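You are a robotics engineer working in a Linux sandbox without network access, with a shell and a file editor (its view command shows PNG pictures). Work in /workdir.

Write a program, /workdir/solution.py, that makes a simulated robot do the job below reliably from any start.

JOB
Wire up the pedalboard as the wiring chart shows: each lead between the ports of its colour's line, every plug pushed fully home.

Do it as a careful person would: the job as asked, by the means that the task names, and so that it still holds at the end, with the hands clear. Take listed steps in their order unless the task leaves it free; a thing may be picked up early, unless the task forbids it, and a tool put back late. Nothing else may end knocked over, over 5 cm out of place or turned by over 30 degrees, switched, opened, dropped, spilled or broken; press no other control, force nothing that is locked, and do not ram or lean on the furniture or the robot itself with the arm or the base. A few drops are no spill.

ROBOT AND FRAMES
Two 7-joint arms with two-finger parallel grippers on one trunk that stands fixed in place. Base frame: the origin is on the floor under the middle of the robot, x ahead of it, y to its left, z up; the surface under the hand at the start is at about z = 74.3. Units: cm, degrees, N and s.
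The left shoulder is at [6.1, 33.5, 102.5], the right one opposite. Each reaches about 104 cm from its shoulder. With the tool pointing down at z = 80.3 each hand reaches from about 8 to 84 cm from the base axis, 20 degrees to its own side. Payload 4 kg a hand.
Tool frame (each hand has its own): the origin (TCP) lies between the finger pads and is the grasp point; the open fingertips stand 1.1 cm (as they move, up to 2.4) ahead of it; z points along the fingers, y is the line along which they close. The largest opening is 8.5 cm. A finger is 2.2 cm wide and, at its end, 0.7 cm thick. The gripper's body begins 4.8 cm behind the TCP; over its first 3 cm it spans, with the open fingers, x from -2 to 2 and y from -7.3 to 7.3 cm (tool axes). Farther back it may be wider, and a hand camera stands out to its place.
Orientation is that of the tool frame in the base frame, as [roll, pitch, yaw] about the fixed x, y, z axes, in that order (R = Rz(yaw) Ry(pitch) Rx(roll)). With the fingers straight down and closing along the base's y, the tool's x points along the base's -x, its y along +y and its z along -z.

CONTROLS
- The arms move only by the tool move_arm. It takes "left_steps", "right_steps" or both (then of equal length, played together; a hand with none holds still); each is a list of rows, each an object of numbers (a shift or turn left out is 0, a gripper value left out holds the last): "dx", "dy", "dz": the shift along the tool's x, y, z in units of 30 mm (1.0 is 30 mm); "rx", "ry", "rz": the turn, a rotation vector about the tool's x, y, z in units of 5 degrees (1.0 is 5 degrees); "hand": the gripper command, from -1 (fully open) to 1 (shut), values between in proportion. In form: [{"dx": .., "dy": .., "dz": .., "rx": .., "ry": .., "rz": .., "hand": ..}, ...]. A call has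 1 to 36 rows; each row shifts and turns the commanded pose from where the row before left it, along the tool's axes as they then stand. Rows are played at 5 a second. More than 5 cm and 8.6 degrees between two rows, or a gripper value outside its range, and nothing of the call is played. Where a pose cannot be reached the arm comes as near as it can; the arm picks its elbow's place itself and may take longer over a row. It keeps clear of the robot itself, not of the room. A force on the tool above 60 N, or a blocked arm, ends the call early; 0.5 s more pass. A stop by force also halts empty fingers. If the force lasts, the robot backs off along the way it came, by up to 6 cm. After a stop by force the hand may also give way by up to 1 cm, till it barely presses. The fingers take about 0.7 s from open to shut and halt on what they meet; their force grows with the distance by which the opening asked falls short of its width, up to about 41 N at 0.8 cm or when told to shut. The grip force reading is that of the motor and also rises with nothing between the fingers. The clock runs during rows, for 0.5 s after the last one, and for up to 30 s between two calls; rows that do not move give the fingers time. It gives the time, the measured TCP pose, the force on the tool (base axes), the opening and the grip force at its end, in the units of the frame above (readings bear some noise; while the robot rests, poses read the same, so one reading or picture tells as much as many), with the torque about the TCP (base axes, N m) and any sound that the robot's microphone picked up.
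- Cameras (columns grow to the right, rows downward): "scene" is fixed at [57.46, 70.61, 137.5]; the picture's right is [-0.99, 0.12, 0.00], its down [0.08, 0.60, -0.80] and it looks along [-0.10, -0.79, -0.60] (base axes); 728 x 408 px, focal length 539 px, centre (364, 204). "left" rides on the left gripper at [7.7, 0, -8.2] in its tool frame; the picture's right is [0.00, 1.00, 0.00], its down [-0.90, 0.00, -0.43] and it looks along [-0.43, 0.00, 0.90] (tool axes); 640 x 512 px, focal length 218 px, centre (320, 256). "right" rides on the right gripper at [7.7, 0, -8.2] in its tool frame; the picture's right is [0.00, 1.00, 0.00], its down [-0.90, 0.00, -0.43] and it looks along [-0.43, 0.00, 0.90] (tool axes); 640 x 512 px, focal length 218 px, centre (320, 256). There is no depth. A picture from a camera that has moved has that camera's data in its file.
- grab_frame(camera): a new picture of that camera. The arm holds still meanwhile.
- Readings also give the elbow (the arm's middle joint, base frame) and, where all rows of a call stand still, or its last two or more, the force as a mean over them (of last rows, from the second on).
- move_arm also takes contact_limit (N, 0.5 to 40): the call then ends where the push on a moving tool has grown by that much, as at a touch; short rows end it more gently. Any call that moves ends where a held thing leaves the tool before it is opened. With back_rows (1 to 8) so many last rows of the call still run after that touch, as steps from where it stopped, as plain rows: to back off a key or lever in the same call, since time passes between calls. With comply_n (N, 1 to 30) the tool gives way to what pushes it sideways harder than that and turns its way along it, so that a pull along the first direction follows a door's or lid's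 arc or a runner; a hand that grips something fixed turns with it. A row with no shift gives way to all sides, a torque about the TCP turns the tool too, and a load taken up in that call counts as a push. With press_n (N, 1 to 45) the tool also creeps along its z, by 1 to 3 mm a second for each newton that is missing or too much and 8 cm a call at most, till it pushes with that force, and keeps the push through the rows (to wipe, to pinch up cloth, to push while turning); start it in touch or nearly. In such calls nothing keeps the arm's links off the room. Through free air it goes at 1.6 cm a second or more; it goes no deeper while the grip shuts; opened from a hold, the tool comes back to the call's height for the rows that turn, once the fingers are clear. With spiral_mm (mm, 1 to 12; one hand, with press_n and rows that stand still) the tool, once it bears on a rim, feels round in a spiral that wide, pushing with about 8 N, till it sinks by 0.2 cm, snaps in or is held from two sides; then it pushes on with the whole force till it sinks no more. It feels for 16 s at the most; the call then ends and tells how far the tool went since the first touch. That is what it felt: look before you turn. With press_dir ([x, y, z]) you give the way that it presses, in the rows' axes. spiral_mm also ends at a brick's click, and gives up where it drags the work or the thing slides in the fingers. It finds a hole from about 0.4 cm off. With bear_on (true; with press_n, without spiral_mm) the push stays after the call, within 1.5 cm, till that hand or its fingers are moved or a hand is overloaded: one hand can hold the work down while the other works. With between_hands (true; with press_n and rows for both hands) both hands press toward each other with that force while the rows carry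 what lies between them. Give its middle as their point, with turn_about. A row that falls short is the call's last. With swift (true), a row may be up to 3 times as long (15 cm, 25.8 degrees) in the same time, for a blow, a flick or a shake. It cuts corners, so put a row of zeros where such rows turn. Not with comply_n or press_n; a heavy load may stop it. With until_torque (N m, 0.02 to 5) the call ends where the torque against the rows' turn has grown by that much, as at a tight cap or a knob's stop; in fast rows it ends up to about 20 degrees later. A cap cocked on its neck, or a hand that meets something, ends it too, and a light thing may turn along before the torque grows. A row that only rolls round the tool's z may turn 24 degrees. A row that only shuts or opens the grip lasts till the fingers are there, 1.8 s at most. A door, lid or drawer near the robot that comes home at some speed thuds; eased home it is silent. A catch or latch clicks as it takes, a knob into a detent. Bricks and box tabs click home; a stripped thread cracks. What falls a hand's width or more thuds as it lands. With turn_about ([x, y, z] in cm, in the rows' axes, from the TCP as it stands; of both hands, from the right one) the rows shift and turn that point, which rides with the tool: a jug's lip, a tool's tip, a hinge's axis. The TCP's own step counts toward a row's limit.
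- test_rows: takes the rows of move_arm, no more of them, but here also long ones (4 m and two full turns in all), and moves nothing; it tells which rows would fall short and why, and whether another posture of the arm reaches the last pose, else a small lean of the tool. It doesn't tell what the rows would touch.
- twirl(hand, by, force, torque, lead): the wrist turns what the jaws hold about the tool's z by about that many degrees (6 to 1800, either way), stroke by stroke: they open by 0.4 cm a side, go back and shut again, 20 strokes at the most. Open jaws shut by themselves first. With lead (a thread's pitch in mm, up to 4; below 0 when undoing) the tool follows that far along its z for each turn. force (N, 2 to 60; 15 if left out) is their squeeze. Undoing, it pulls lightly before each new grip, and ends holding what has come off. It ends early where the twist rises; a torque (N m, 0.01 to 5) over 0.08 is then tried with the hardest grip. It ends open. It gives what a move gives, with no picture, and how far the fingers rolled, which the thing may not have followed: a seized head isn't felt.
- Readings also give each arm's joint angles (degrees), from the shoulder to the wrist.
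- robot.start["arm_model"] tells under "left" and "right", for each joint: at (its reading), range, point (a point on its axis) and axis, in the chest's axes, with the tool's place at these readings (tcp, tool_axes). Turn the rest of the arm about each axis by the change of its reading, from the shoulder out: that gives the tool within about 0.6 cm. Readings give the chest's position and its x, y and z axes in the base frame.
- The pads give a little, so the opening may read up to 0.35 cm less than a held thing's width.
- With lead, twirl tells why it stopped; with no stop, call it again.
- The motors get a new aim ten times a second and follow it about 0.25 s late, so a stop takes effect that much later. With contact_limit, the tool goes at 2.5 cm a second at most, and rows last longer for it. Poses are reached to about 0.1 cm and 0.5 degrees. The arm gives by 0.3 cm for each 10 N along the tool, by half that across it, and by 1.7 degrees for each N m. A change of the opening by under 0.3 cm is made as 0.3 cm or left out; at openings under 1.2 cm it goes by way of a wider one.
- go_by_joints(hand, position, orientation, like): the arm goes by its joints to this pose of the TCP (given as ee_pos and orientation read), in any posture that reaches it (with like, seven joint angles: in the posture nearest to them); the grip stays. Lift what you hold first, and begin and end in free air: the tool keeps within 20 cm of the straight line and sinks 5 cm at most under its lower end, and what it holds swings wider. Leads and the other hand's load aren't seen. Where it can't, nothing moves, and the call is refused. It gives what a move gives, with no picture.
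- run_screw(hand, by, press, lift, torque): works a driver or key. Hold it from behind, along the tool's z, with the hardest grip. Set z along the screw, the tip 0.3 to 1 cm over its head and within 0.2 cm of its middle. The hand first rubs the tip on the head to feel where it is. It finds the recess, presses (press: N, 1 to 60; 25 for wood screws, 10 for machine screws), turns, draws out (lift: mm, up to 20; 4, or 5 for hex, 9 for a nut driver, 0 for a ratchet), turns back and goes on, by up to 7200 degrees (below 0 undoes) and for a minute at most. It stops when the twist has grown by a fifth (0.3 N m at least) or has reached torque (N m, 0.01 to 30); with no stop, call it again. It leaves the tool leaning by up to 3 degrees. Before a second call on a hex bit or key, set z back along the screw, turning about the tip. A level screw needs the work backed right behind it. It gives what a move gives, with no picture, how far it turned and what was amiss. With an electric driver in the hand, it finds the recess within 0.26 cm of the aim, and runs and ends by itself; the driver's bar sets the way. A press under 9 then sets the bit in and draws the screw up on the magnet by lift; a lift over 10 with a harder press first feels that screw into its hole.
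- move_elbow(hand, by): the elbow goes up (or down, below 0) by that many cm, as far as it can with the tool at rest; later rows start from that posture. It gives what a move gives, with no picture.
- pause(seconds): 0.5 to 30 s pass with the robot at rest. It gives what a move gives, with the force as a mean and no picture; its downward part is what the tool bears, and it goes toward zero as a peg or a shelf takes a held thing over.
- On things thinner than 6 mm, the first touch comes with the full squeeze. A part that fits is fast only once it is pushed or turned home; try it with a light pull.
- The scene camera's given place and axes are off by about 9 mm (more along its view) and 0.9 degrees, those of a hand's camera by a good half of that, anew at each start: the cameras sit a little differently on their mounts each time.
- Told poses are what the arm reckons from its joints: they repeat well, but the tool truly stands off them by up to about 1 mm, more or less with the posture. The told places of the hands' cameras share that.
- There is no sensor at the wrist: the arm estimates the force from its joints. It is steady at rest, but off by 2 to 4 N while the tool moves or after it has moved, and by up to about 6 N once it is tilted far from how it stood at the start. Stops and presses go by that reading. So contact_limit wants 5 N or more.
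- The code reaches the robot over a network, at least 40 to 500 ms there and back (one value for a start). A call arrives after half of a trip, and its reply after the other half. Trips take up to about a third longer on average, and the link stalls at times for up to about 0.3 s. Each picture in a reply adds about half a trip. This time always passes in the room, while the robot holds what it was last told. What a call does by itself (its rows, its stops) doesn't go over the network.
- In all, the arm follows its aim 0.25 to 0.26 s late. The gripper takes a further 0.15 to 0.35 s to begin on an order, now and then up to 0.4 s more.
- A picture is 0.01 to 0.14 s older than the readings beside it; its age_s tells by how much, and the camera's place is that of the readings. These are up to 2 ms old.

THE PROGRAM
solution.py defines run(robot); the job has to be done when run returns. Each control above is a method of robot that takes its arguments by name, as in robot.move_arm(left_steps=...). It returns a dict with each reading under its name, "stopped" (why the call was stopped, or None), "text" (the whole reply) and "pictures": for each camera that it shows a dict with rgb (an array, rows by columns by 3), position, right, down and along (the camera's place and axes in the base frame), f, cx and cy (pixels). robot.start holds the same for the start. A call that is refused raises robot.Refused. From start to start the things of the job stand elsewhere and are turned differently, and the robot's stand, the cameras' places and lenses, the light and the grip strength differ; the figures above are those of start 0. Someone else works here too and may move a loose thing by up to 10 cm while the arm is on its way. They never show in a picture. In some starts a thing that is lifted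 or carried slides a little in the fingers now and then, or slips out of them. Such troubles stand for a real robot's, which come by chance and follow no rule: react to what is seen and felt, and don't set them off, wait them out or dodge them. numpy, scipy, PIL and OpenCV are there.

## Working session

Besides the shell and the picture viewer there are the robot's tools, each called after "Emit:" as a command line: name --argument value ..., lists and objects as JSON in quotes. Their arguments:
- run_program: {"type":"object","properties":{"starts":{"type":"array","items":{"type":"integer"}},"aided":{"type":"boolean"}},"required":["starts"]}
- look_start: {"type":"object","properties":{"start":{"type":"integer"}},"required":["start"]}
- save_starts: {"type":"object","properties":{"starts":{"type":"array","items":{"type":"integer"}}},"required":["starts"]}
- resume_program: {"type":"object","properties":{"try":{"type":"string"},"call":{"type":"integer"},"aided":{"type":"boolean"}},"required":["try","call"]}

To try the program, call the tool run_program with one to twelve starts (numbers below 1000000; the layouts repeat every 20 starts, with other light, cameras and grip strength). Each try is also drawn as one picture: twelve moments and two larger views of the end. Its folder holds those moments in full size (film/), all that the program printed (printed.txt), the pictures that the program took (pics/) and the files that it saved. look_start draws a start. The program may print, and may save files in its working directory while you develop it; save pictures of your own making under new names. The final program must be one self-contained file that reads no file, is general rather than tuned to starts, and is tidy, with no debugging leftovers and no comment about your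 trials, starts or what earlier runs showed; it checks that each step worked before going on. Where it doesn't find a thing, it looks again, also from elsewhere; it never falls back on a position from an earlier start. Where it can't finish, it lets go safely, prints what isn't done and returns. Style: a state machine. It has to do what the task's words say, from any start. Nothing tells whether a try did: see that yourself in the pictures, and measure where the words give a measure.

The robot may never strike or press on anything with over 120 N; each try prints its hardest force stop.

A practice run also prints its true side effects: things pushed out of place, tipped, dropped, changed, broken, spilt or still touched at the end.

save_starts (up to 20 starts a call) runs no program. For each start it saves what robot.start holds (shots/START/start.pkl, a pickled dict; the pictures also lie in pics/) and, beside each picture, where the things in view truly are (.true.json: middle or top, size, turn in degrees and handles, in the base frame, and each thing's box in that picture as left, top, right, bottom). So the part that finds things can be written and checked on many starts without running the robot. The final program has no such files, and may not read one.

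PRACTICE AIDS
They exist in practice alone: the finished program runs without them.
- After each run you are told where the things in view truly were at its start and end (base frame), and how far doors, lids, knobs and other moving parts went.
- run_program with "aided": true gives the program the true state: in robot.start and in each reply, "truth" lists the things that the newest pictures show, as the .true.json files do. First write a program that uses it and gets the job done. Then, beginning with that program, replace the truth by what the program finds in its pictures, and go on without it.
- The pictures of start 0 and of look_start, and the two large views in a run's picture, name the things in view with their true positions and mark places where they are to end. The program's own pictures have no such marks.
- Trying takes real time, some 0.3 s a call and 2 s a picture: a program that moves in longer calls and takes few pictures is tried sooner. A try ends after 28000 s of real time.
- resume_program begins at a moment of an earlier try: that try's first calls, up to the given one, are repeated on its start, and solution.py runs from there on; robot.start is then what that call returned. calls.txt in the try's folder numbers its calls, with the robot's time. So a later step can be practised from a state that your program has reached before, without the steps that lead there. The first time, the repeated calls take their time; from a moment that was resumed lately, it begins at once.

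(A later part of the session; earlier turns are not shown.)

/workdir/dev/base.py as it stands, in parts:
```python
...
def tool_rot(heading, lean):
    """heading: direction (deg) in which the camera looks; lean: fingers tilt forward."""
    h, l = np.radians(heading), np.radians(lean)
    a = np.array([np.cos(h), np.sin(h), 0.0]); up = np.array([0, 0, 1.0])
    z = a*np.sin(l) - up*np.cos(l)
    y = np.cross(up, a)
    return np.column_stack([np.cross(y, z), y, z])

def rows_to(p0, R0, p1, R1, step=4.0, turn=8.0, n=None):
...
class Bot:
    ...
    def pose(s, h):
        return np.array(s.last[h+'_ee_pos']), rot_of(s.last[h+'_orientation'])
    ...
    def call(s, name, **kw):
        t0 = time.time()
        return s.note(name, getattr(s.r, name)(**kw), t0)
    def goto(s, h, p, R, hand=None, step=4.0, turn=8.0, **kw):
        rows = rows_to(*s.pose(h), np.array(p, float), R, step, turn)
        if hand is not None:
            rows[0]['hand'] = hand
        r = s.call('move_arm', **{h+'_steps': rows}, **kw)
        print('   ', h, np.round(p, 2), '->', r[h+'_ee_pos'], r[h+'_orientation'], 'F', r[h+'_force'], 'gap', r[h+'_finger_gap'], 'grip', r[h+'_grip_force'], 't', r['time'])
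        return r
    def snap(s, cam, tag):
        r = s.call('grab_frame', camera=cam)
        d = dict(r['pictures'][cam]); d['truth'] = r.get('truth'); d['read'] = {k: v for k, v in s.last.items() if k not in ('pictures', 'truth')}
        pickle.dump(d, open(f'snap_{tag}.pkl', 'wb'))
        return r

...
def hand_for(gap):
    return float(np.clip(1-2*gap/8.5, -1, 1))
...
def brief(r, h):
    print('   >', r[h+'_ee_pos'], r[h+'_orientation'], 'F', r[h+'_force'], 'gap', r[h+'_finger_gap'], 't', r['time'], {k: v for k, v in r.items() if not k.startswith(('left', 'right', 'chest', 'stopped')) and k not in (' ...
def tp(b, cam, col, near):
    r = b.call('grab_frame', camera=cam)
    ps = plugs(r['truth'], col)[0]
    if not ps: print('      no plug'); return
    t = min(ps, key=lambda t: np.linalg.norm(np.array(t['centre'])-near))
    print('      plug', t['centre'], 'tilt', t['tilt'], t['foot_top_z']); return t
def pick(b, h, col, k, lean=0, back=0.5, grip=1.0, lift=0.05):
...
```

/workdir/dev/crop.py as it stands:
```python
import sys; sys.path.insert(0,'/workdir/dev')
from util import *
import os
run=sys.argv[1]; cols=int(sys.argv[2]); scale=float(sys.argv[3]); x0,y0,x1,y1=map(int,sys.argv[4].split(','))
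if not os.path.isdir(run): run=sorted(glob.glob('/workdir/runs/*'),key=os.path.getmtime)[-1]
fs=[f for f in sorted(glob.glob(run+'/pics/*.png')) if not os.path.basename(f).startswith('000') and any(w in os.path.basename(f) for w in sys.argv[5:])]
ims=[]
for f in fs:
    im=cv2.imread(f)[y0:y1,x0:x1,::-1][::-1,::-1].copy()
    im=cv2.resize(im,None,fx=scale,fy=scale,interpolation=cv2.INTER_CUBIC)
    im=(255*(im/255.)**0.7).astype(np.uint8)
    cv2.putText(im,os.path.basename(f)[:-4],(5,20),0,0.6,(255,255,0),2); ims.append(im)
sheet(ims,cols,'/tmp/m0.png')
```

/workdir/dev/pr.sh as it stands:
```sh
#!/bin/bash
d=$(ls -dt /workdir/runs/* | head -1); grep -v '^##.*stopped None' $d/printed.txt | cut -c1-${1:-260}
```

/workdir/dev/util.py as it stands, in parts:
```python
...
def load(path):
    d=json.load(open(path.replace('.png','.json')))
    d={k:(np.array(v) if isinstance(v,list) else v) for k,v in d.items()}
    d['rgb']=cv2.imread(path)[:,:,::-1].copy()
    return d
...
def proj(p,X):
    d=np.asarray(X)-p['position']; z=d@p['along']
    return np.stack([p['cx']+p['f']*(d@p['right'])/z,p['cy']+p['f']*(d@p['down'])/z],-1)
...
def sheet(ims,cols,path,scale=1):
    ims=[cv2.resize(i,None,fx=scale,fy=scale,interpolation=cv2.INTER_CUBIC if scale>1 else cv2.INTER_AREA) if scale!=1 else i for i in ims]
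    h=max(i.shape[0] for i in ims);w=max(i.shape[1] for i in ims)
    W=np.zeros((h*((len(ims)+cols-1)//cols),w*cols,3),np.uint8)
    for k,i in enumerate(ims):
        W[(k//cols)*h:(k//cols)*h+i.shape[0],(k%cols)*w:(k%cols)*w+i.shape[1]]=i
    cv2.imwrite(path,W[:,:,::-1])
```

View /tmp/m0.png

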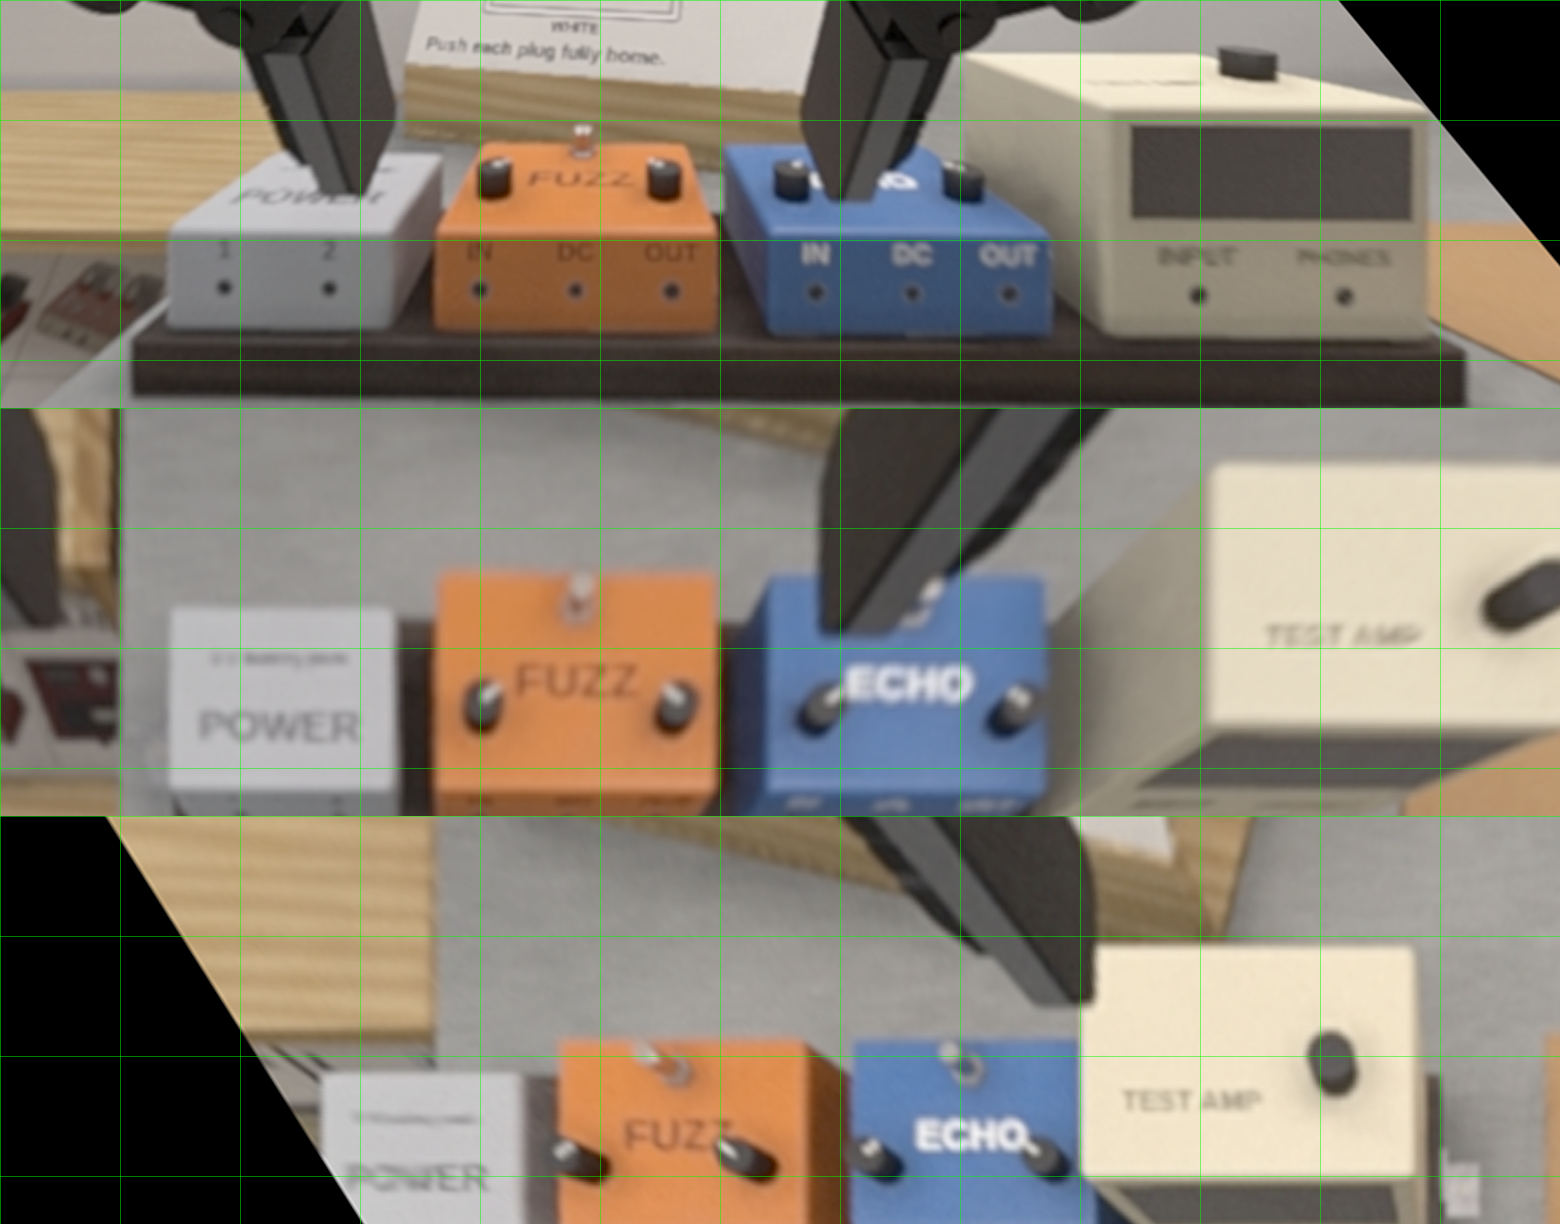

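```bash
cd /workdir && cat > dev/e2.py <<'EOF'

def probe(b, col, port, pin, back, D):
    R2 = tool_rot(0, 0)
    t2 = port - np.array([pin+back,0,0]) - R2[:,2]*D
    b.goto('left', t2+[-4,0,3], R2, step=2, turn=6)
    b.goto('left', t2+[-1,0,0], R2, step=1); b.snap('left','e'); t=tp(b,'left',col,port)
    for dy,dz in [(0,0),(0.1,0),(0.2,0),(0.3,0),(-0.1,0),(-0.2,0),(0,0.1),(0,0.2),(0,0.3),(0,-0.1),(0,-0.2),(0,-0.3),(0,0)]:
        print('OFFSET',dy,dz)
        for k in range(2):
            rows = rows_to(*b.pose('left'), t2+[-0.4,dy,dz], R2, step=0.5); r=b.call('move_arm', left_steps=rows)
        r=b.call('move_arm', left_steps=[dict(dx=-0.1/3)]*10, contact_limit=7)
        print('      rel', np.round(np.array(r['left_ee_pos'])-t2,2), r['left_force'], bool(r['stopped']), r.get('heard')); tp(b,'left',col,port)
    r=b.call('move_arm', left_steps=[dict(dx=-0.1/3)]*36, contact_limit=28); brief(r,'left'); tp(b,'left',col,port); b.snap('left','e')
    r=b.call('move_arm', left_steps=[dict(dx=0.1/3)]*2); brief(r,'left'); tp(b,'left',col,port)
    r = b.call('move_arm', left_steps=[dict(hand=hand_for(2.2))]); brief(r,'left')
    p,_ = b.pose('left')
    b.goto('left', p+[-1,0,8], R2); b.snap('left','e'); tp(b,'left',col,port)
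def run(robot):
    b = Bot(robot)
    b.goto('right', [40,-45,100], tool_rot(0, 0))
    D = pick(b, 'left', 'red', 0, back=1.4); print('D', D)
    probe(b, 'red', np.array([54.85, 20.67, 78.5]), 1.0, 1.4, D)
    D = pick(b, 'left', 'yellow', 0, back=2.0); print('D', D)
    probe(b, 'yellow', np.array([54.8, 2.0, 78.5]), 3.0, 2.0, D)
EOF
cat dev/base.py dev/e2.py > solution.py
```

```text
(no output)
```

Emit:
run_program --starts '[0]' --aided true

```text
start 0: the program ran to its end; ended at 181 s after 143 calls; force stops 0; side effects: none; picture: runs/006_start0/film.png
truly, at the start (base frame, cm): yellow patch lead middle [29.4, -5.0, 74.3]; yellow plug middle [26.8, 15.2, 74.6], turned 15.0 degrees; yellow plug middle [32.4, -25.2, 74.6], turned 28.0 degrees; green patch lead middle [40.8, 0.1, 74.3]; green plug middle [40.4, 20.5, 74.6], turned 12.0 degrees; green plug middle [41.5, -20.3, 74.6], turned 8.0 degrees; red power lead middle [44.0, -10.3, 74.3]; red plug middle [43.3, 12.1, 74.6], turned 74.0 degrees; red plug middle [45.0, -32.7, 74.6], turned 13.0 degrees; white power lead middle [50.7, -9.3, 74.3]; white plug middle [50.3, 13.1, 74.6], turned 15.0 degrees; white plug middle [51.4, -31.6, 74.6], turned 9.0 degrees; blue duster middle [48.3, -63.1, 76.4], its own corners [[52.3, -61.2, 74.4], [45.9, -53.4, 74.4], [54.6, -62.8, 76.7], [44.5, -74.9, 74.4]], 22% lying open
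truly, at the end (base frame, cm): yellow patch lead middle [39.2, -7.9, 75.7]; yellow plug middle [54.1, 2.0, 78.5], turned 101.0 degrees; yellow plug middle [32.3, -26.4, 74.6], turned -10.0 degrees; green patch lead middle [40.8, 0.1, 74.3]; green plug middle [40.4, 20.5, 74.6], turned 12.0 degrees; green plug middle [41.5, -20.3, 74.6], turned 8.0 degrees; red power lead middle [43.7, 5.0, 75.2]; red plug middle [53.6, 20.7, 78.5], turned -93.0 degrees; red plug middle [43.5, -16.8, 74.6], turned 7.0 degrees; white power lead middle [50.7, -9.3, 74.3]; white plug middle [50.3, 13.1, 74.6], turned 15.0 degrees; white plug middle [51.4, -31.6, 74.6], turned 9.0 degrees; blue duster middle [48.3, -63.1, 76.4], its own corners [[52.3, -61.2, 74.4], [45.9, -53.4, 74.4], [54.6, -62.8, 76.7], [44.5, -74.9, 74.4]], 22% lying open; wiring chart middle [86.3, 0.7, 91.1], turned -104.0 degrees; polish bottle middle [42.0, -83.4, 79.4], turned -90.0 degrees; cleaner bottle middle [33.5, -83.4, 79.4], turned -90.0 degrees
as the tool got
      rel [ 0.06  0.   -0.04] [-0.7, -1.6, -1.4] True None
## grab_frame real 0.4 pics ['left'] stopped None
      plug [51.2, 2.0, 78.4] tilt 89 [77.7, 79.1]
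OFFSET 0 -0.2
## move_arm real 0.4 pics [] stopped None
## move_arm real 0.4 pics [] stopped None
## move_arm real 1.0 pics [] stopped stopped in row 9 (left hand): the force on the tool changed by as much as was asked; the commanded pose now lies on the row's line, as far along as the tool got
      rel [-0.02 -0.07 -0.26] [0.2, -1.9, -1.5] True None
## grab_frame real 0.5 pics ['left'] stopped None
      plug [51.1, 1.9, 78.1] tilt 88 [77.4, 78.9]
OFFSET 0 -0.3
## move_arm real 0.4 pics [] stopped None
## move_arm real 0.4 pics [] stopped None
## move_arm real 1.0 pics [] stopped stopped in row 9 (left hand): the force on the tool changed by as much as was asked; the commanded pose now lies on the row's line, as far along as the tool got
      rel [-0.01 -0.02 -0.28] [-0.3, -0.4, -1.4] True None
## grab_frame real 0.4 pics ['left'] stopped None
      plug [51.1, 2.0, 78.2] tilt 88 [77.4, 78.9]
OFFSET 0 0
## move_arm real 0.4 pics [] stopped None
## move_arm real 0.4 pics [] stopped None
## move_arm real 1.3 pics [] stopped stopped in row 10 (left hand): the force on the tool changed by as much as was asked; the commanded pose now lies on the row's line, as far along as the tool got
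      rel [ 0.13 -0.02  0.04] [-0.2, -1.4, -1.5] True None
## grab_frame real 0.5 pics ['left'] stopped None
      plug [51.3, 2.0, 78.5] tilt 88 [77.7, 79.2]
## move_arm real 3.6 pics [] stopped None
   > [52.81, 2.0, 80.25] [180.0, -0.6, 179.9] F [-13.8, 2.8, 1.6] gap 1.36 t 175.9 {'heard': 'snap'}
## grab_frame real 0.4 pics ['left'] stopped None
      plug [54.1, 2.0, 78.5] tilt 90 [77.8, 79.2]
## grab_frame real 0.4 pics ['left'] stopped None
## move_arm real 0.4 pics [] stopped None
   > [52.81, 2.0, 80.24] [-179.9, -0.5, 179.9] F [-10.3, 1.6, 0.5] gap 1.36 t 177.2 {}
## grab_frame real 0.4 pics ['left'] stopped None
      plug [54.1, 2.0, 78.5] tilt 90 [77.8, 79.2]
## move_arm real 0.5 pics [] stopped None
   > [52.81, 2.0, 80.25] [-179.9, -0.5, 179.9] F [-1.4, 0.1, -2.0] gap 2.19 t 179.1 {}
## move_arm real 0.3 pics [] stopped None
    left [51.81  2.   88.25] -> [52.23, 2.04, 88.27] [-179.8, 0.4, 179.9] F [1.7, -0.8, -1.7] gap 2.19 grip 0.1 t 180.3
## grab_frame real 0.4 pics ['left'] stopped None
## grab_frame real 0.4 pics ['left'] stopped None
      plug [54.1, 2.0, 78.5] tilt 90 [77.8, 79.2]
```

```bash
cd /workdir; dev/pr.sh | grep -v '^##' | tr '\n' ' ' | sed 's/OFFSET/\nOFFSET/g; s/  */ /g' | cut -c1-900; python3 dev/crop.py last 7 2.5 260,220,380,420 $(ls $(ls -dt runs/* | head -1)/pics | grep png | grep left | sed -n '2p;3p;16p;17p;18p;21p;22p' )
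```

```text
 right [ 40 -45 100] -> [39.94, -44.92, 100.01] [179.8, 0.2, 180.0] F [0.2, 0.4, -0.5] gap 8.52 grip 0.0 t 1.7 left [43.31 11.9 80.45] -> [43.35, 11.83, 80.36] [-179.8, 0.0, -87.3] F [0.4, -1.5, -1.5] gap 2.45 grip 0.1 t 4.7 left [43.31 11.9 76.95] -> [43.22, 12.01, 76.98] [179.7, 0.1, -87.4] F [0.6, 0.1, -2.6] gap 2.45 grip 0.1 t 6.1 left [43.31 11.9 75.85] -> [43.35, 11.94, 76.41] [179.7, 0.1, -87.4] F [1.1, -0.8, -1.3] gap 2.45 grip 0.0 t 8.9 > [43.33, 11.92, 76.45] [-179.8, 0.0, -87.4] F [1.3, -1.0, -2.6] gap 1.16 t 11.2 {} left [43.31 11.9 82.45] -> [43.33, 11.87, 82.46] [179.9, 0.0, -87.4] F [-0.1, -1.2, -1.1] gap 1.16 grip 40.4 t 12.6 D 1.8699999999999972 left [48.45 20.67 83.37] -> [48.52, 20.69, 83.42] [-179.9, 0.0, -180.0] F [0.2, 0.6, -1.2] gap 1.16 grip 41.1 t 16.4 left [51.45 20.67 80.37] -> [51.39, 20.7, 80.28] [-180.0, 0.0, -179.9] F [-0.9, -1.6, -0.6] gap 1.16 grip 41.2 t
OFFSET 0 0 rel [0.29 0.04 0.02] [-2.1, 0.0, 0.0] True None plug [52.9, 20.7, 78.5] tilt 90 [77.9, 79.1] 
OFFSET 0.1 0 rel [0.29 0.03 0.01] [-1.7, -0.3, -1.9] True None plug [52.9, 20.7, 78.5] tilt 90 [77.9, 79.1] 
OFFSET 0.2 0 rel [0.17 0.08 0.01] [-1.1, -0.9, -0.2] True None plug [52.8, 20.7, 78.5] tilt 90 [77.9, 79.1] 
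OFFSET 0.3 0 rel [0.02 0.1 0.02] [-1.0, -4.4, -0.4] True None plug [52.6, 20.7, 78.5] tilt 90 [77.9, 79.1] 
OFFSET -0.1 0 rel [0.32 0.04 0. ] [-2.8, 1.4, -0.8] False None plug [52.9, 20.7, 78.5] tilt 90 [77.9, 79.0] 
OFFSET -0.2 0 rel [ 0.08 0.02 -0.03] [-2.0, 2.7, 0.3] True None plug [52.6, 20.7, 78.5] tilt 90 [77.9, 79.1] 
OFFSET 0 0.1 rel [0.09 0.04 0.04] [-0.4, -0.5, -1.8] True None plug [52.6, 20.7, 78.5] tilt 89 [77.9, 79.1] 
OFFSET 0 0.2 rel [0.33 0.05 0.06] [-4.7, -0.9, -3.7] False None plug [52.9, 20.7, 78.6] tilt 88 [77.9, 79.2] 
OFFSET 0 0.3 rel [0.33 0.04 0.1 ] [-2.5, 0.6, -1.7] False None plug [52.9, 20.7, 78.6] tilt 88 [77.9, 79.3] 
OFFSET 0 -0.1 rel [0.14 0.03 0.02] [-1.5, -2.0, 1.6] True None plug [52.7, 20.7, 78.5] tilt 89 [77.9, 79.1] 
OFFSET 0 -0.2 rel [ 0.21 0.03 -0.16] [-0.4, -0.8, -0.4] True None plug [52.7, 20.7, 78.4] tilt 89 [77.7, 79.0] 
OFFSET 0 -0.3 rel [ 0.11 0.03 -0.36] [0.2, -1.6, -1.8] True None plug [52.6, 20.7, 78.2] tilt 89 [77.5, 78.8] 
OFFSET 0 0 rel [0.17 0.05 0.02] [-1.7, -0.1, -2.2] True None plug [52.7, 20.7, 78.5] tilt 89 [77.9, 79.2] > [53.69, 20.72, 80.3] [180.0, -2.3, 179.9] F [-3.0, 0.0, -0.4] gap 1.12 t 85.5 {'heard': 'snap'} plug [53.6, 20.7, 78.5] tilt 90 [77.9, 79.1] > [53.68, 20.72, 80.3] [180.0, -2.1, 179.9] F [2.0, -1.0, -2.2] gap 1.12 t 86.8 {} plug [53.6, 20.7, 78.5] tilt 90 [77.8, 79.1] > [53.5, 20.71, 80.26] [180.0, -2.1, 179.9] F [0.8, -0.8, -0.7] gap 2.16 t 88.2 {} left [52.5 20.71 88.26] -> [52.53, 20.68, 88.28] [-179.8, 0.0, 179.9] F [0.6, -0.9, -0.6] gap 2.16 grip 0.1 t 89.5 plug [53.6, 20.7, 78.5] tilt 90 [77.8, 79.1] left [26.98 13.91 80.45] -> [26.93, 13.99, 80.48] [179.8, 0.2, -81.9] F [0.5, -1.1, -1.1] gap 2.48 grip 0.1 t 93.2 left [26.98 13.91 76.95] -> [26.97, 13.88, 76.97] [-180.0, 0.2, -82.1] F [0.1,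 -1.2, -2.7] gap 2.48 grip 0.0 t 94.6 left [26.98 13.91 75.85] -> [27.08, 13.88, 76.38]
OFFSET 0 0 rel [0.68 0.01 0. ] [-1.3, -0.3, -1.0] False None plug [51.8, 2.0, 78.5] tilt 90 [77.8, 79.2] 
OFFSET 0.1 0 rel [0.58 0.06 0.01] [-1.3, -0.7, -1.1] False None plug [51.7, 2.0, 78.5] tilt 90 [77.8, 79.2] 
OFFSET 0.2 0 rel [ 0.56 0.06 -0.02] [0.9, -2.9, -2.3] False None plug [51.7, 2.0, 78.5] tilt 90 [77.8, 79.1] 
OFFSET 0.3 0 rel [ 0.48 0.11 -0.02] [0.9, -4.1, -1.7] True None plug [51.6, 2.1, 78.5] tilt 90 [77.8, 79.2] 
OFFSET -0.1 0 rel [ 0.68 -0.02 -0.03] [1.3, 0.0, -1.6] False None plug [51.8, 2.0, 78.5] tilt 90 [77.8, 79.1] 
OFFSET -0.2 0 rel [ 0.6 -0.02 -0.07] [0.4, 0.5, -1.9] False None plug [51.7, 2.0, 78.5] tilt 91 [77.8, 79.2] 
OFFSET 0 0.1 rel [ 0.59 -0.01 0.02] [-0.2, 0.8, -3.4] False None plug [51.7, 2.0, 78.5] tilt 90 [77.9, 79.2] 
OFFSET 0 0.2 rel [0.57 0. 0.1 ] [0.1, 0.7, -4.8] False None plug [51.7, 2.0, 78.6] tilt 89 [77.9, 79.3] 
OFFSET 0 0.3 rel [0.48 0.02 0.19] [-0.9, -0.2, -5.2] False None plug [51.6, 2.0, 78.6] tilt 88 [77.9, 79.4] 
OFFSET 0 -0.1 rel [ 0.06 0. -0.04] [-0.7, -1.6, -1.4] True None plug [51.2, 2.0, 78.4] tilt 89 [77.7, 79.1] 
OFFSET 0 -0.2 rel [-0.02 -0.07 -0.26] [0.2, -1.9, -1.5] True None plug [51.1, 1.9, 78.1] tilt 88 [77.4, 78.9] 
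OFFSET 0 -0.3 rel [-0.01 -0.02 -0.28] [-0.3, -0.4, -1.4] True None plug [51.1, 2.0, 78.2] tilt 88 [77.4, 78.9] 
OFFSET 0 0 rel [ 0.13 -0.02 0.04] [-0.2, -1.4, -1.5] True None plug [51.3, 2.0, 78.5] tilt 88 [77.7, 79.2] > [52.81, 2.0, 80.25] [180.0, -0.6, 179.9] F [-13.8, 2.8, 1.6] gap 1.36 t 175.9 {'heard': 'snap'} plug [54.1, 2.0, 78.5] tilt 90 [77.8, 79.2] > [52.81, 2.0, 80.24] [-179.9, -0.5, 179.9] F [-10.3, 1.6, 0.5] gap 1.36 t 177.2 {} plug [54.1, 2.0, 78.5] tilt 90 [77.8, 79.2] > [52.81, 2.0, 80.25] [-179.9, -0.5, 179.9] F [-1.4, 0.1, -2.0] gap 2.19 t 179.1 {} left [51.81 2. 88.25] -> [52.23, 2.04, 88.27] [-179.8, 0.4, 179.9] F [1.7, -0.8, -1.7] gap 2.19 grip 0.1 t 180.3 plug [54.1, 2.0, 78.5] tilt 90 [77.8, 79.2] 
```

View /tmp/m0.png

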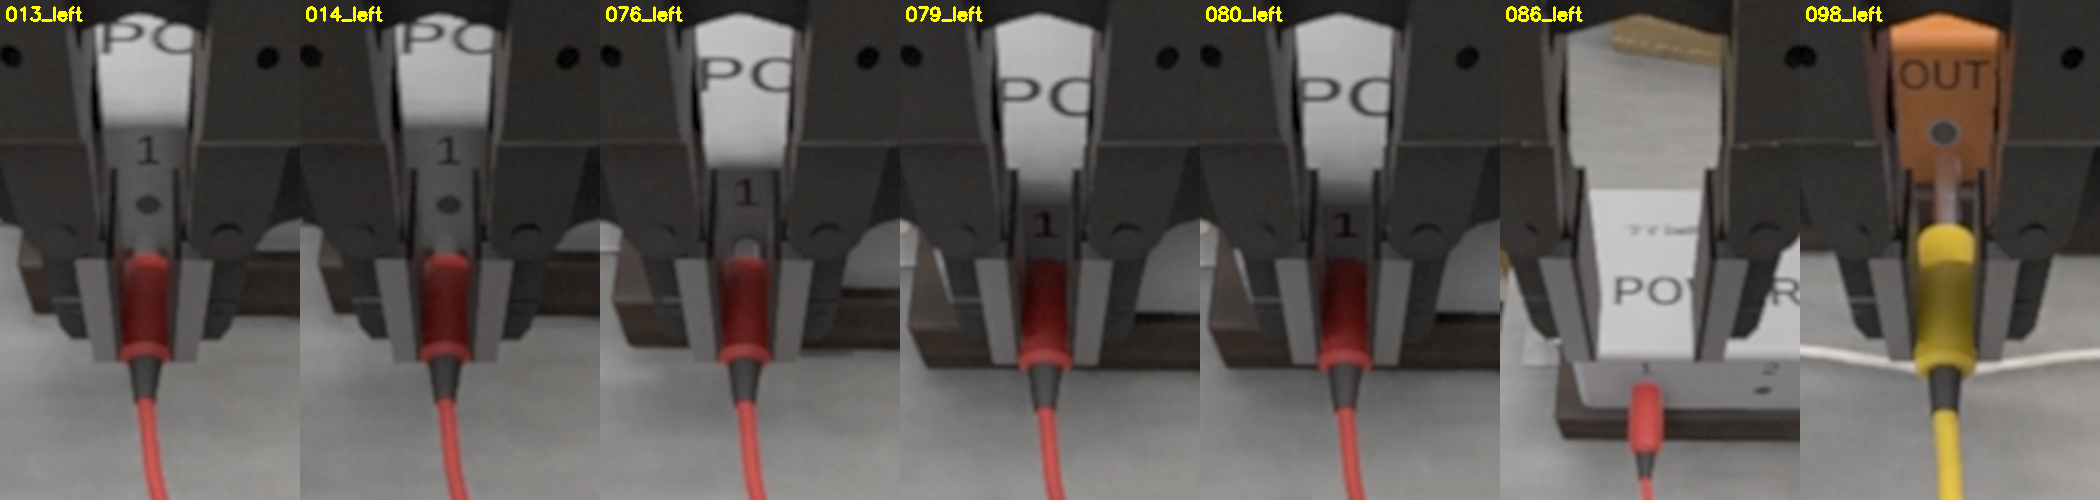

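```bash
cd /workdir; cat > /tmp/a.py <<'EOF'
import sys; sys.path.insert(0,'dev')
from util import *
from scipy.spatial.transform import Rotation as Rot
for i in range(0,20,3):
    S=pickle.load(open(f'shots/{i}/start.pkl','rb'))
    for h in ['left','right']:
        R=Rot.from_euler('xyz',S[h+'_orientation'],degrees=True).as_matrix(); p=S['pictures'][h]
        print(i,h,np.round(R.T@(p['position']-S[h+'_ee_pos']),2),np.round(R.T@p['along'],3),np.round(R.T@p['right'],3),S[h+'_joint angles'], np.round(np.array(S['arm_model'][h]['point'][0]),1))
def hsv(p): return cv2.cvtColor(p['rgb'],cv2.COLOR_RGB2HSV).astype(float)
# colours at true plug places
for i in range(20):
    S=pickle.load(open(f'shots/{i}/start.pkl','rb')); out=[]
    p=S['pictures']['right']; H=hsv(p)
    T=json.load(open(f'shots/{i}/pics/000_right.true.json'))['things']
    for col in ['red','yellow','green','white']:
        for t in T:
            if t['name']==col+' plug' and t['centre'][1]<0:
                c=np.array(t['centre'])+[0,0.9 if col in('yellow','green') else 0,0]
                u,v=proj(p,c); u=int(u);v=int(v)
                if not(6<u<634 and 6<v<290): continue
                w=p['rgb'][v-5:v+6,u-3:u+4].reshape(-1,3).astype(float)
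                sc={'red':w[:,0]-w[:,1],'yellow':w[:,1]-w[:,2],'green':w[:,1]-w[:,0],'white':w.sum(1)}[col]
                out.append(f"{col[0]}{np.round(w[np.argsort(sc)[-10:]].mean(0)).astype(int)}")
    tab=np.median(p['rgb'][120:200,340:480].reshape(-1,3),0)
    print(i,'table',tab,' '.join(out))
EOF
python3 /tmp/a.py
```

```text
0 left [ 7.64  0.   -8.11] [-0.43   0.     0.903] [0.001 1.    0.   ] [11.4, 19.9, -26.1, 77.5, 8.7, 84.5, 143.0] [  6.   33.  -12.8]
0 right [ 7.68  0.03 -8.21] [-0.429  0.001  0.903] [ 0.001  1.    -0.001] [-38.2, 31.3, -69.6, 82.5, 29.2, 86.0, 149.6] [  6.  -33.  -12.8]
3 left [ 7.74  0.06 -8.09] [-0.432  0.001  0.902] [ 0.001  1.    -0.   ] [-14.9, 10.0, -39.1, 90.7, 6.4, 81.5, 155.2] [  6.   33.  -12.8]
3 right [ 7.74 -0.02 -8.2 ] [-0.432  0.002  0.902] [ 0.002  1.    -0.001] [-1.9, 33.0, -40.5, 76.7, 21.1, 77.8, 141.7] [  6.  -33.  -12.8]
6 left [ 7.76  0.01 -8.09] [-0.429 -0.001  0.904] [0.    1.    0.001] [-10.1, 19.0, -26.9, 89.0, 8.8, 74.0, 162.1] [  6.   33.  -12.8]
6 right [ 7.65 -0.01 -8.22] [-0.429 -0.     0.903] [0.001 1.    0.001] [17.6, 22.0, -22.2, 71.0, 8.1, 88.5, 141.5] [  6.  -33.  -12.8]
9 left [ 7.68 -0.04 -8.09] [-0.431 -0.001  0.902] [0.    1.    0.001] [15.6, 26.4, 52.3, 83.6, -21.0, 80.3, -142.7] [  6.   33.  -12.8]
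9 right [ 7.64  0.01 -8.23] [-0.43  -0.001  0.903] [-0.     1.     0.001] [44.0, 18.4, -1.0, 76.4, 0.3, 85.3, 135.0] [  6.  -33.  -12.8]
12 left [ 7.73 -0.05 -8.1 ] [-0.43  -0.001  0.903] [-0.001  1.     0.001] [-15.8, 31.0, -52.4, 82.2, 24.6, 78.9, 142.6] [  6.   33.  -12.8]
12 right [ 7.68 -0.02 -8.24] [-0.43  -0.002  0.903] [-0.001  1.     0.001] [-23.1, 18.2, -59.6, 88.4, 15.9, 82.3, 142.6] [  6.  -33.  -12.8]
15 left [ 7.64 -0.   -8.12] [-0.429  0.001  0.903] [ 0.     1.    -0.001] [6.5, 40.3, -46.3, 63.3, 27.9, 86.7, 133.1] [  6.   33.  -12.8]
15 right [ 7.71 -0.01 -8.2 ] [-0.43   0.001  0.903] [ 0.001  1.    -0.   ] [-34.8, 33.7, -78.8, 80.1, 33.0, 92.0, 139.6] [  6.  -33.  -12.8]
18 left [ 7.7   0.   -8.09] [-0.429 -0.     0.903] [0.001 1.    0.   ] [-7.3, 23.6, -31.4, 84.1, 12.3, 75.9, 154.8] [  6.   33.  -12.8]
18 right [ 7.65 -0.02 -8.21] [-0.43  -0.     0.903] [0.001 1.    0.   ] [-24.8, 33.2, -63.1, 86.1, 29.9, 78.9, 139.8] [  6.  -33.  -12.8]
0 table [114. 110. 106.] r[171  60  55] y[190 154  40] g[ 49 101  58] w[233 224 212]
1 table [140. 133. 128.] r[216  84  80] y[202 162  50] g[ 72 145  86] w[255 254 248]
2 table [145. 123. 103.] r[170  68  65] y[195 163  53] g[ 71 140  87]
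3 table [159. 158. 146.] r[200  64  55] y[226 187  52] g[ 73 167  90] w[255 255 247]
4 table [134. 139. 139.] r[173  65  62] y[203 173  44] g[ 72 155  95] w[248 251 246]
5 table [117. 107. 101.] r[189  64  59] y[204 156  43] g[ 66 130  74] w[239 219 206]
6 table [108.  98.  89.] r[164  52  45] y[179 136  32] g[ 60 120  67] w[224 204 187]
7 table [109. 111. 111.] r[176  70  67] y[183 154  45] g[ 64 137  85] w[223 221 219]
8 table [112. 111. 114.] r[158  48  49] y[187 153  42] g[ 47 112  67] w[234 231 237]
9 table [126. 119. 115.] r[197  67  64] y[208 166  36] g[ 60 132  75] w[248 230 221]
10 table [135. 134. 130.] r[189  64  59] y[216 180  51] g[ 75 148  91] w[254 254 245]
11 table [97. 91. 87.] r[150  42  37] y[170 134  27] g[37 92 48] w[194 181 171]
12 table [145. 142. 138.] r[212  81  77] y[216 178  58] g[ 78 158  95] w[237 232 225]
13 table [127. 119. 111.] r[203  76  71] y[226 178  51] g[ 74 144  84] w[247 230 219]
14 table [124. 128. 128.] r[128 129 130] g[ 70 116  83] w[219 220 217]
15 table [126. 120. 111.] r[174  58  52] y[205 163  34] g[ 66 133  74] w[222 210 192]
16 table [101.  92.  85.] r[161  51  45] y[183 142  29] g[43 89 47] w[217 199 181]
17 table [114. 105.  97.] r[181  54  48] y[179 137  31] g[ 57 120  64] w[235 216 199]
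18 table [120. 116. 112.] r[178  60  56] y[196 158  34] g[ 52 114  65] w[210 201 190]
19 table [148. 141. 128.] r[213  77  66] y[240 193  45] g[ 70 148  80] w[255 253 233]
```

```bash
mkdir -p /workdir/src && cd /workdir && cat > src/10_base.py <<'EOF'
"""Wire a pedalboard as its chart shows.  Units: cm, degrees, N."""
from dataclasses import dataclass, replace

import cv2
import numpy as np
from scipy import ndimage
from scipy.optimize import least_squares
from scipy.spatial import cKDTree
from scipy.spatial.transform import Rotation

UP = np.array([0.0, 0.0, 1.0])
SIDE = {"left": 1.0, "right": -1.0}
SURFACE = 74.3          # rough height of the table, only for the first look

# The pedalboard in its own frame: x into the devices' fronts, y to the left, z up from the ports.
PORTS = {"POWER 1": 21.7, "POWER 2": 17.3, "FUZZ IN": 11.0, "FUZZ DC": 7.0, "FUZZ OUT": 3.0,
         "ECHO IN": -3.0, "ECHO DC": -7.0, "ECHO OUT": -11.0, "AMP INPUT": -19.0, "AMP PHONES": -25.0}
PORT_HEIGHT = 4.5       # over the table
DEVICE_TOP = 2.3


class Trouble(Exception):
    """A step did not work out; the state machine decides how to go on."""


# ---------------------------------------------------------------- geometry

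def unit(v):
    return np.asarray(v, float) / np.linalg.norm(v)


def direction(heading, pitch=0.0):
    h, p = np.radians([heading, pitch])
    return np.array([np.cos(h) * np.cos(p), np.sin(h) * np.cos(p), np.sin(p)])


def heading_of(v):
    return float(np.degrees(np.arctan2(v[1], v[0])))


def wrap(angle):
    return (angle + 180.0) % 360.0 - 180.0


FINGERS_DOWN = np.diag([-1.0, 1.0, -1.0])


@dataclass(frozen=True)
class Pose:
    """A tool pose.  Upright, its camera looks along `heading`; `lean` swings the fingers
    forward and `roll` swings them to the left."""
    pos: np.ndarray
    heading: float = 0.0
    lean: float = 0.0
    roll: float = 0.0

    @property
    def axes(self):
        turn = Rotation.from_euler("ZYX", [self.heading, -self.lean, self.roll], degrees=True)
        return turn.as_matrix() @ FINGERS_DOWN

    def shifted(self, by):
        return replace(self, pos=self.pos + by)

    def at_height(self, z):
        return replace(self, pos=np.array([self.pos[0], self.pos[1], z]))

    def toward(self, other, share):
        mix = [a + share * (b - a) for a, b in zip(vars(self).values(), vars(other).values())]
        return Pose(*mix)

    def to_base(self, points):
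        return self.pos + np.asarray(points) @ self.axes.T

    def to_tool(self, points):
        return (np.asarray(points) - self.pos) @ self.axes


@dataclass(frozen=True)
class Board:
    """The pedalboard's frame."""
    origin: np.ndarray
    yaw: float

    @property
    def axes(self):
        return np.column_stack([direction(self.yaw), direction(self.yaw + 90), UP])

    @property
    def table(self):
        return self.origin[2] - PORT_HEIGHT

    def to_base(self, points):
        return self.origin + np.asarray(points, float) @ self.axes.T

    def to_board(self, points):
        return (np.asarray(points) - self.origin) @ self.axes

    def port(self, name):
        return self.to_base([0.0, PORTS[name], 0.0])


class View:
    """One picture.  `mount` corrects the camera's told place: a shift and a turn in its own axes."""

    def __init__(self, picture, mount=np.zeros(6)):
        self.picture = picture
        self.rgb = np.asarray(picture["rgb"], np.float32)
        self.f = picture["f"]
        self.centre = np.array([picture["cx"], picture["cy"]]) - 0.5
        self.remount(mount)

    def remount(self, mount):
        told = np.column_stack([self.picture[k] for k in ("right", "down", "along")])
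        self.eye = self.picture["position"] + told @ mount[:3]
        self.axes = told @ Rotation.from_rotvec(mount[3:], degrees=True).as_matrix()
        return self

    def project(self, points):
        local = (np.asarray(points) - self.eye) @ self.axes
        depth = local[..., 2:]
        return np.where(depth > 1.0, self.centre + self.f * local[..., :2] / np.maximum(depth, 1.0), -1e4)

    def on_plane(self, pixels, point, normal):
        flat = (np.asarray(pixels) - self.centre) / self.f
        rays = np.concatenate([flat, np.ones_like(flat[..., :1])], -1) @ self.axes.T
        return self.eye + rays * (((point - self.eye) @ normal) / (rays @ normal))[..., None]

    def sample(self, points, image=None):
        """The picture's values at a grid of points in space; zero outside it."""
        return resample(self.rgb if image is None else image, self.project(points))


def resample(image, pixels):
    pixels = pixels.astype(np.float32)
    return cv2.remap(image, pixels[..., 0], pixels[..., 1], cv2.INTER_LINEAR)


def grid(origin, row_axis, col_axis, rows, cols):
    return origin + rows[:, None, None] * row_axis + cols[None, :, None] * col_axis


def hue_and_saturation(rgb):
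    hsv = cv2.cvtColor(np.ascontiguousarray(rgb, np.float32) / 255.0, cv2.COLOR_RGB2HSV)
    return hsv[..., 0], hsv[..., 1] * (hsv[..., 2] > 0.14)

EOF
cat > src/20_arm.py <<'EOF'

# ---------------------------------------------------------------- arms

UPPER_ARM, FOREARM, WRIST_TO_TCP = 42.1, 31.5, 31.0
FULL_GAP = 8.5


class Arm:
    """One arm with its gripper and camera.  `aim` follows the pose that it was last told to hold."""

    def __init__(self, robot, name):
        self.robot, self.name, self.side = robot, name, SIDE[name]
        self.reply = robot.start
        self.mount = np.zeros(6)
        self.shoulder = np.add(robot.start["chest position"], robot.start["arm_model"][name]["point"][1])
        self.aim = self.pose
        self.heard = []

    def read(self, what):
        return self.reply[f"{self.name}_{what}"]

    @property
    def pose(self):
        axes = Rotation.from_euler("xyz", self.read("orientation"), degrees=True).as_matrix()
        heading, pitch, roll = Rotation.from_matrix(axes @ FINGERS_DOWN).as_euler("ZYX", degrees=True)
        return Pose(np.array(self.read("ee_pos")), self.unwrap(heading), -pitch, roll)

    @property
    def gap(self):
        return self.read("finger_gap")

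    @property
    def force(self):
        return np.array(self.read("force"))

    def unwrap(self, heading):
        """The last joint turns outward from straight ahead; give the heading on that side of its stop."""
        return wrap(heading - 100.0 * self.side) + 100.0 * self.side

    def slack(self, pose):
        """How well the pose can be held with the elbow up; below 0 it cannot."""
        span = pose.pos - WRIST_TO_TCP * pose.axes[:, 2] - self.shoulder
        length = np.linalg.norm(span)
        stretch = min(UPPER_ARM + FOREARM - 2.0 - length, length - 25.0)
        if stretch < 0:
            return stretch
        along = (length ** 2 + FOREARM ** 2 - UPPER_ARM ** 2) / (2 * length)
        swing = np.degrees(np.arctan2(0.7 * np.sqrt(FOREARM ** 2 - along ** 2), along))
        twist = self.side * (self.unwrap(pose.heading) - heading_of(span))
        return min(stretch, (twist + swing - 8.0) / 3.0, (325.0 - twist) / 3.0)

    def call(self, control, **arguments):
        self.reply = getattr(self.robot, control)(**arguments)
        if self.reply.get("heard"):
            self.heard.append(str(self.reply["heard"]))
        return self.reply["stopped"]

    def play(self, rows, **options):
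        return self.call("move_arm", **{f"{self.name}_steps": rows}, **options)

    def move(self, *goals, step=4.5, turn=8.0, gap=None, **options):
        """Go through the poses in straight lines; gives the reason if the move was stopped."""
        path = [self.aim]
        for goal in goals:
            start, goal = path[-1], replace(goal, heading=self.unwrap(goal.heading))
            angle = np.linalg.norm([goal.heading - start.heading, goal.lean - start.lean, goal.roll - start.roll])
            count = int(np.ceil(max(np.linalg.norm(goal.pos - start.pos) / step, 1.05 * angle / turn, 1)))
            path += [start.toward(goal, (k + 1) / count) for k in range(count)]
        rows = [self.row(a, b) for a, b in zip(path, path[1:])]
        if gap is not None:
            rows[0]["hand"] = self.opening(gap)
        for first in range(0, len(rows), 36):
            stopped = self.play(rows[first:first + 36], **options)
            if stopped:
                self.aim = self.pose
                return stopped
        self.aim = path[-1]
        return None

    @staticmethod
    def row(start, goal):
        shift = start.to_tool(goal.pos) / 3.0
        turn = Rotation.from_matrix(start.axes.T @ goal.axes).as_rotvec(degrees=True) / 5.0
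        return dict(zip(("dx", "dy", "dz", "rx", "ry", "rz"), map(float, [*shift, *turn])))

    @staticmethod
    def opening(gap):
        return float(np.clip(1.0 - 2.0 * gap / FULL_GAP, -1.0, 1.0))

    def set_gap(self, gap):
        self.play([{"hand": self.opening(gap)}])

    def look(self):
        return View(self.robot.grab_frame(camera=self.name)["pictures"][self.name], self.mount)

EOF
cat > src/30_board.py <<'EOF'

# ---------------------------------------------------------------- finding the board

def rough_board(views):
    """Find the orange and the blue pedal side by side, seen from above."""
    xs, ys = np.arange(15.0, 100.0, 0.5), np.arange(-60.0, 60.0, 0.5)
    points = grid((SURFACE + PORT_HEIGHT + DEVICE_TOP) * UP, np.eye(3)[0], np.eye(3)[1], xs, ys)
    best = (0.0, None)
    for view in views:
        hue, saturation = hue_and_saturation(view.sample(points))
        orange = ((hue > 10) & (hue < 32) & (saturation > 0.62)).astype(np.float32)
        blue = ((hue > 200) & (hue < 240) & (saturation > 0.4)).astype(np.float32)
        offsets = grid(np.zeros(3), np.eye(3)[0], np.eye(3)[1], *[np.arange(-20.0, 20.1, 0.5)] * 2)
        for yaw in range(-45, 46, 2):
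            local = Board(np.zeros(3), yaw).to_board(offsets)
            fits = []
            for mask, middle in ((orange, PORTS["FUZZ DC"]), (blue, PORTS["ECHO DC"])):
                outside = np.maximum(np.abs(local[..., 0] - 4.0) - 5.0, np.abs(local[..., 1] - middle) - 5.9)
                top, rim = outside < 0, (outside > 0) & (outside < 4.0)
                fits.append(cv2.filter2D(mask, -1, (top / top.sum() - rim / rim.sum()).astype(np.float32)))
            score = np.minimum(*fits) + 0.5 * np.maximum(*fits) * (np.minimum(*fits) > 0.3)
            if score.max() > best[0]:
                place = points[np.unravel_index(score.argmax(), score.shape)]
                best = (score.max(), Board(place - DEVICE_TOP * UP, float(yaw)))
    return best


FACE_CELL = 0.06


def dark_spots(view, board):
    """Pixels of the round dark spots on the devices' fronts."""
    zs, ys = np.arange(-4.5, 4.5, FACE_CELL), np.arange(-33.0, 30.0, FACE_CELL)
    points = grid(board.origin, UP, board.axes[:, 1], zs, ys)
    grey = cv2.GaussianBlur(view.sample(points).max(axis=2), (0, 0), 0.07 / FACE_CELL)
    radius = int(round(0.58 / FACE_CELL))
    reach = np.hypot(*np.mgrid[-radius:radius + 1, -radius:radius + 1])
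    around = cv2.erode(grey, (np.abs(reach - radius + 0.5) < 0.7).astype(np.uint8))
    depth = (around - cv2.GaussianBlur(grey, (0, 0), 0.1 / FACE_CELL)) / (around + 15.0)
    peaks = (depth > 0.12) & (depth == ndimage.maximum_filter(depth, 2 * radius + 1))
    rows, cols = np.mgrid[-radius:radius + 1, -radius:radius + 1]
    spots = []
    for place in np.argwhere(peaks).astype(float):
        rim = around[int(place[0]), int(place[1])]
        for _ in range(3):
            patch = cv2.getRectSubPix(grey, reach.shape, (place[1], place[0]))
            span = max(rim - patch.min(), 1.0)
            weight = np.clip((rim - patch) / span - 0.2, 1e-6, 0.45) * (reach < radius - 1)
            place += np.array([(weight * rows).sum(), (weight * cols).sum()]) / weight.sum()
        spots.append(board.to_base([0.0, ys[0] + place[1] * FACE_CELL, zs[0] + place[0] * FACE_CELL]))
    return view.project(np.reshape(spots, (-1, 3)))


def match_ports(view, board, span):
    """Shift the board by up to `span` till its row of ports lies on dark spots: port -> pixel."""
    spots = dark_spots(view, board)
    if len(spots) < 3:
        return {}
    tree = cKDTree(spots)
    steps = np.linspace(-span, span, 25)
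    shift_x, shift_y, slant = (a.reshape(-1, 1) for a in np.meshgrid(steps, steps, steps[::2] / 30.0))
    ys = np.array(list(PORTS.values()))
    local = np.stack([shift_x + slant * ys, shift_y + ys, 0.0 * shift_x * ys], -1)
    pixels = view.project(board.to_base(local))
    miss, nearest = tree.query(pixels)
    best = np.argmin(np.minimum(miss, 5.0).sum(axis=1))
    return {name: spots[k] for name, k, off in zip(PORTS, nearest[best], miss[best]) if off < 4.0}

EOF
cat > /tmp/a.py <<'EOF'
import sys,time; sys.path.insert(0,'dev')
from util import *
exec(''.join(open(f).read() for f in sorted(glob.glob('src/*.py'))))
for i in range(20):
    S=pickle.load(open(f'shots/{i}/start.pkl','rb'))
    t=time.time()
    print(i,[(round(float(s),2),None if b is None else (b.origin.round(1).tolist(),b.yaw)) for s,b in [rough_board([View(S['pictures'][h])]) for h in ['left','right']]],round(time.time()-t,1))
b=Board(np.array([53.5,-2.5,78.8]),2)
for k in 'abcde':
    v=View(pickle.load(open(f'runs/002_start0/snap_{k}.pkl','rb')))
    print(k,len(dark_spots(v,b)),{n:p.round(1).tolist() for n,p in match_ports(v,b,3).items()})
EOF
python3 /tmp/a.py
```

```text
0 [(1.15, ([53.5, 0.0, 78.8], -1.0)), (1.07, ([55.0, -0.5, 78.8], -1.0))] 0.5
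1 [(0.99, ([58.5, -1.0, 78.8], -1.0)), (1.02, ([59.0, -1.5, 78.8], -1.0))] 0.5
2 [(0.17, ([70.5, 16.0, 78.8], -21.0)), (0.46, ([66.0, 12.0, 78.8], -23.0))] 0.5
3 [(0.86, ([59.0, 3.0, 78.8], -1.0)), (0.95, ([59.0, 3.5, 78.8], -1.0))] 0.5
4 [(1.13, ([54.5, 0.0, 78.8], 1.0)), (1.01, ([53.0, -2.0, 78.8], -1.0))] 0.4
5 [(0.77, ([62.5, 10.0, 78.8], -1.0)), (0.73, ([63.0, 8.0, 78.8], 1.0))] 0.5
6 [(0.86, ([63.0, 9.5, 78.8], -1.0)), (0.97, ([64.0, 9.0, 78.8], 1.0))] 0.4
7 [(0.87, ([62.5, -5.0, 78.8], -1.0)), (0.85, ([63.5, -7.0, 78.8], -1.0))] 0.5
8 [(0.97, ([58.5, -5.0, 78.8], -1.0)), (1.03, ([59.5, -5.5, 78.8], -3.0))] 0.4
9 [(1.12, ([55.0, 14.5, 78.8], 3.0)), (1.07, ([54.5, 14.0, 78.8], 1.0))] 0.5
10 [(1.1, ([58.5, 9.5, 78.8], -1.0)), (1.08, ([58.5, 8.5, 78.8], 1.0))] 0.4
11 [(1.01, ([58.5, 10.5, 78.8], 1.0)), (1.08, ([60.5, 9.5, 78.8], -3.0))] 0.5
12 [(1.14, ([54.5, 5.5, 78.8], -1.0)), (1.08, ([54.0, 3.5, 78.8], -1.0))] 0.5
13 [(0.73, ([67.0, 9.5, 78.8], -1.0)), (0.5, ([67.0, 8.0, 78.8], 13.0))] 0.4
14 [(1.06, ([50.0, 0.0, 78.8], -1.0)), (1.05, ([50.5, -3.0, 78.8], -1.0))] 0.4
15 [(1.13, ([59.5, -5.0, 78.8], -1.0)), (1.11, ([59.0, -6.0, 78.8], -1.0))] 0.4
16 [(1.13, ([58.5, 11.0, 78.8], 3.0)), (1.07, ([59.0, 8.5, 78.8], -1.0))] 0.5
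17 [(0.67, ([68.5, 1.0, 78.8], -1.0)), (0.24, ([66.0, -3.5, 78.8], 17.0))] 0.4
18 [(1.18, ([54.0, 6.0, 78.8], 1.0)), (1.11, ([55.0, 3.5, 78.8], -1.0))] 0.5
19 [(0.86, ([63.0, 10.0, 78.8], -1.0)), (0.73, ([65.5, 9.0, 78.8], 1.0))] 0.4
a 17 {'POWER 1': [442.7, 261.8], 'POWER 2': [408.4, 261.6], 'FUZZ IN': [359.1, 261.3], 'FUZZ DC': [327.8, 261.2]}
b 12 {'ECHO IN': [82.0, 298.6], 'ECHO DC': [34.0, 298.1]}
c 20 {'POWER 1': [516.6, 303.1], 'ECHO DC': [128.2, 301.8]}
d 13 {'POWER 1': [627.7, 305.3], 'POWER 2': [575.2, 304.9]}
e 12 {'FUZZ IN': [604.6, 304.5], 'FUZZ DC': [557.3, 304.1], 'FUZZ OUT': [509.9, 303.6]}
```

```bash
cd /workdir; cat > /tmp/a.py <<'EOF'
import sys,time; sys.path.insert(0,'dev')
from util import *
exec(''.join(open(f).read() for f in sorted(glob.glob('src/*.py'))))
b=Board(np.array([53.5,-2.5,78.8]),2); ims=[]
for k in 'abce':
    v=View(pickle.load(open(f'runs/002_start0/snap_{k}.pkl','rb')))
    im=cv2.resize(v.picture['rgb'],None,fx=2.5,fy=2.5,interpolation=cv2.INTER_CUBIC)
    for s in dark_spots(v,b): cv2.circle(im,tuple(int(x) for x in (s+.5)*2.5),14,(0,255,0),1)
    ims.append(im[600:850])
sheet(ims,1,'/tmp/m0.png')
EOF
python3 /tmp/a.py
```

```text
(no output)
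```

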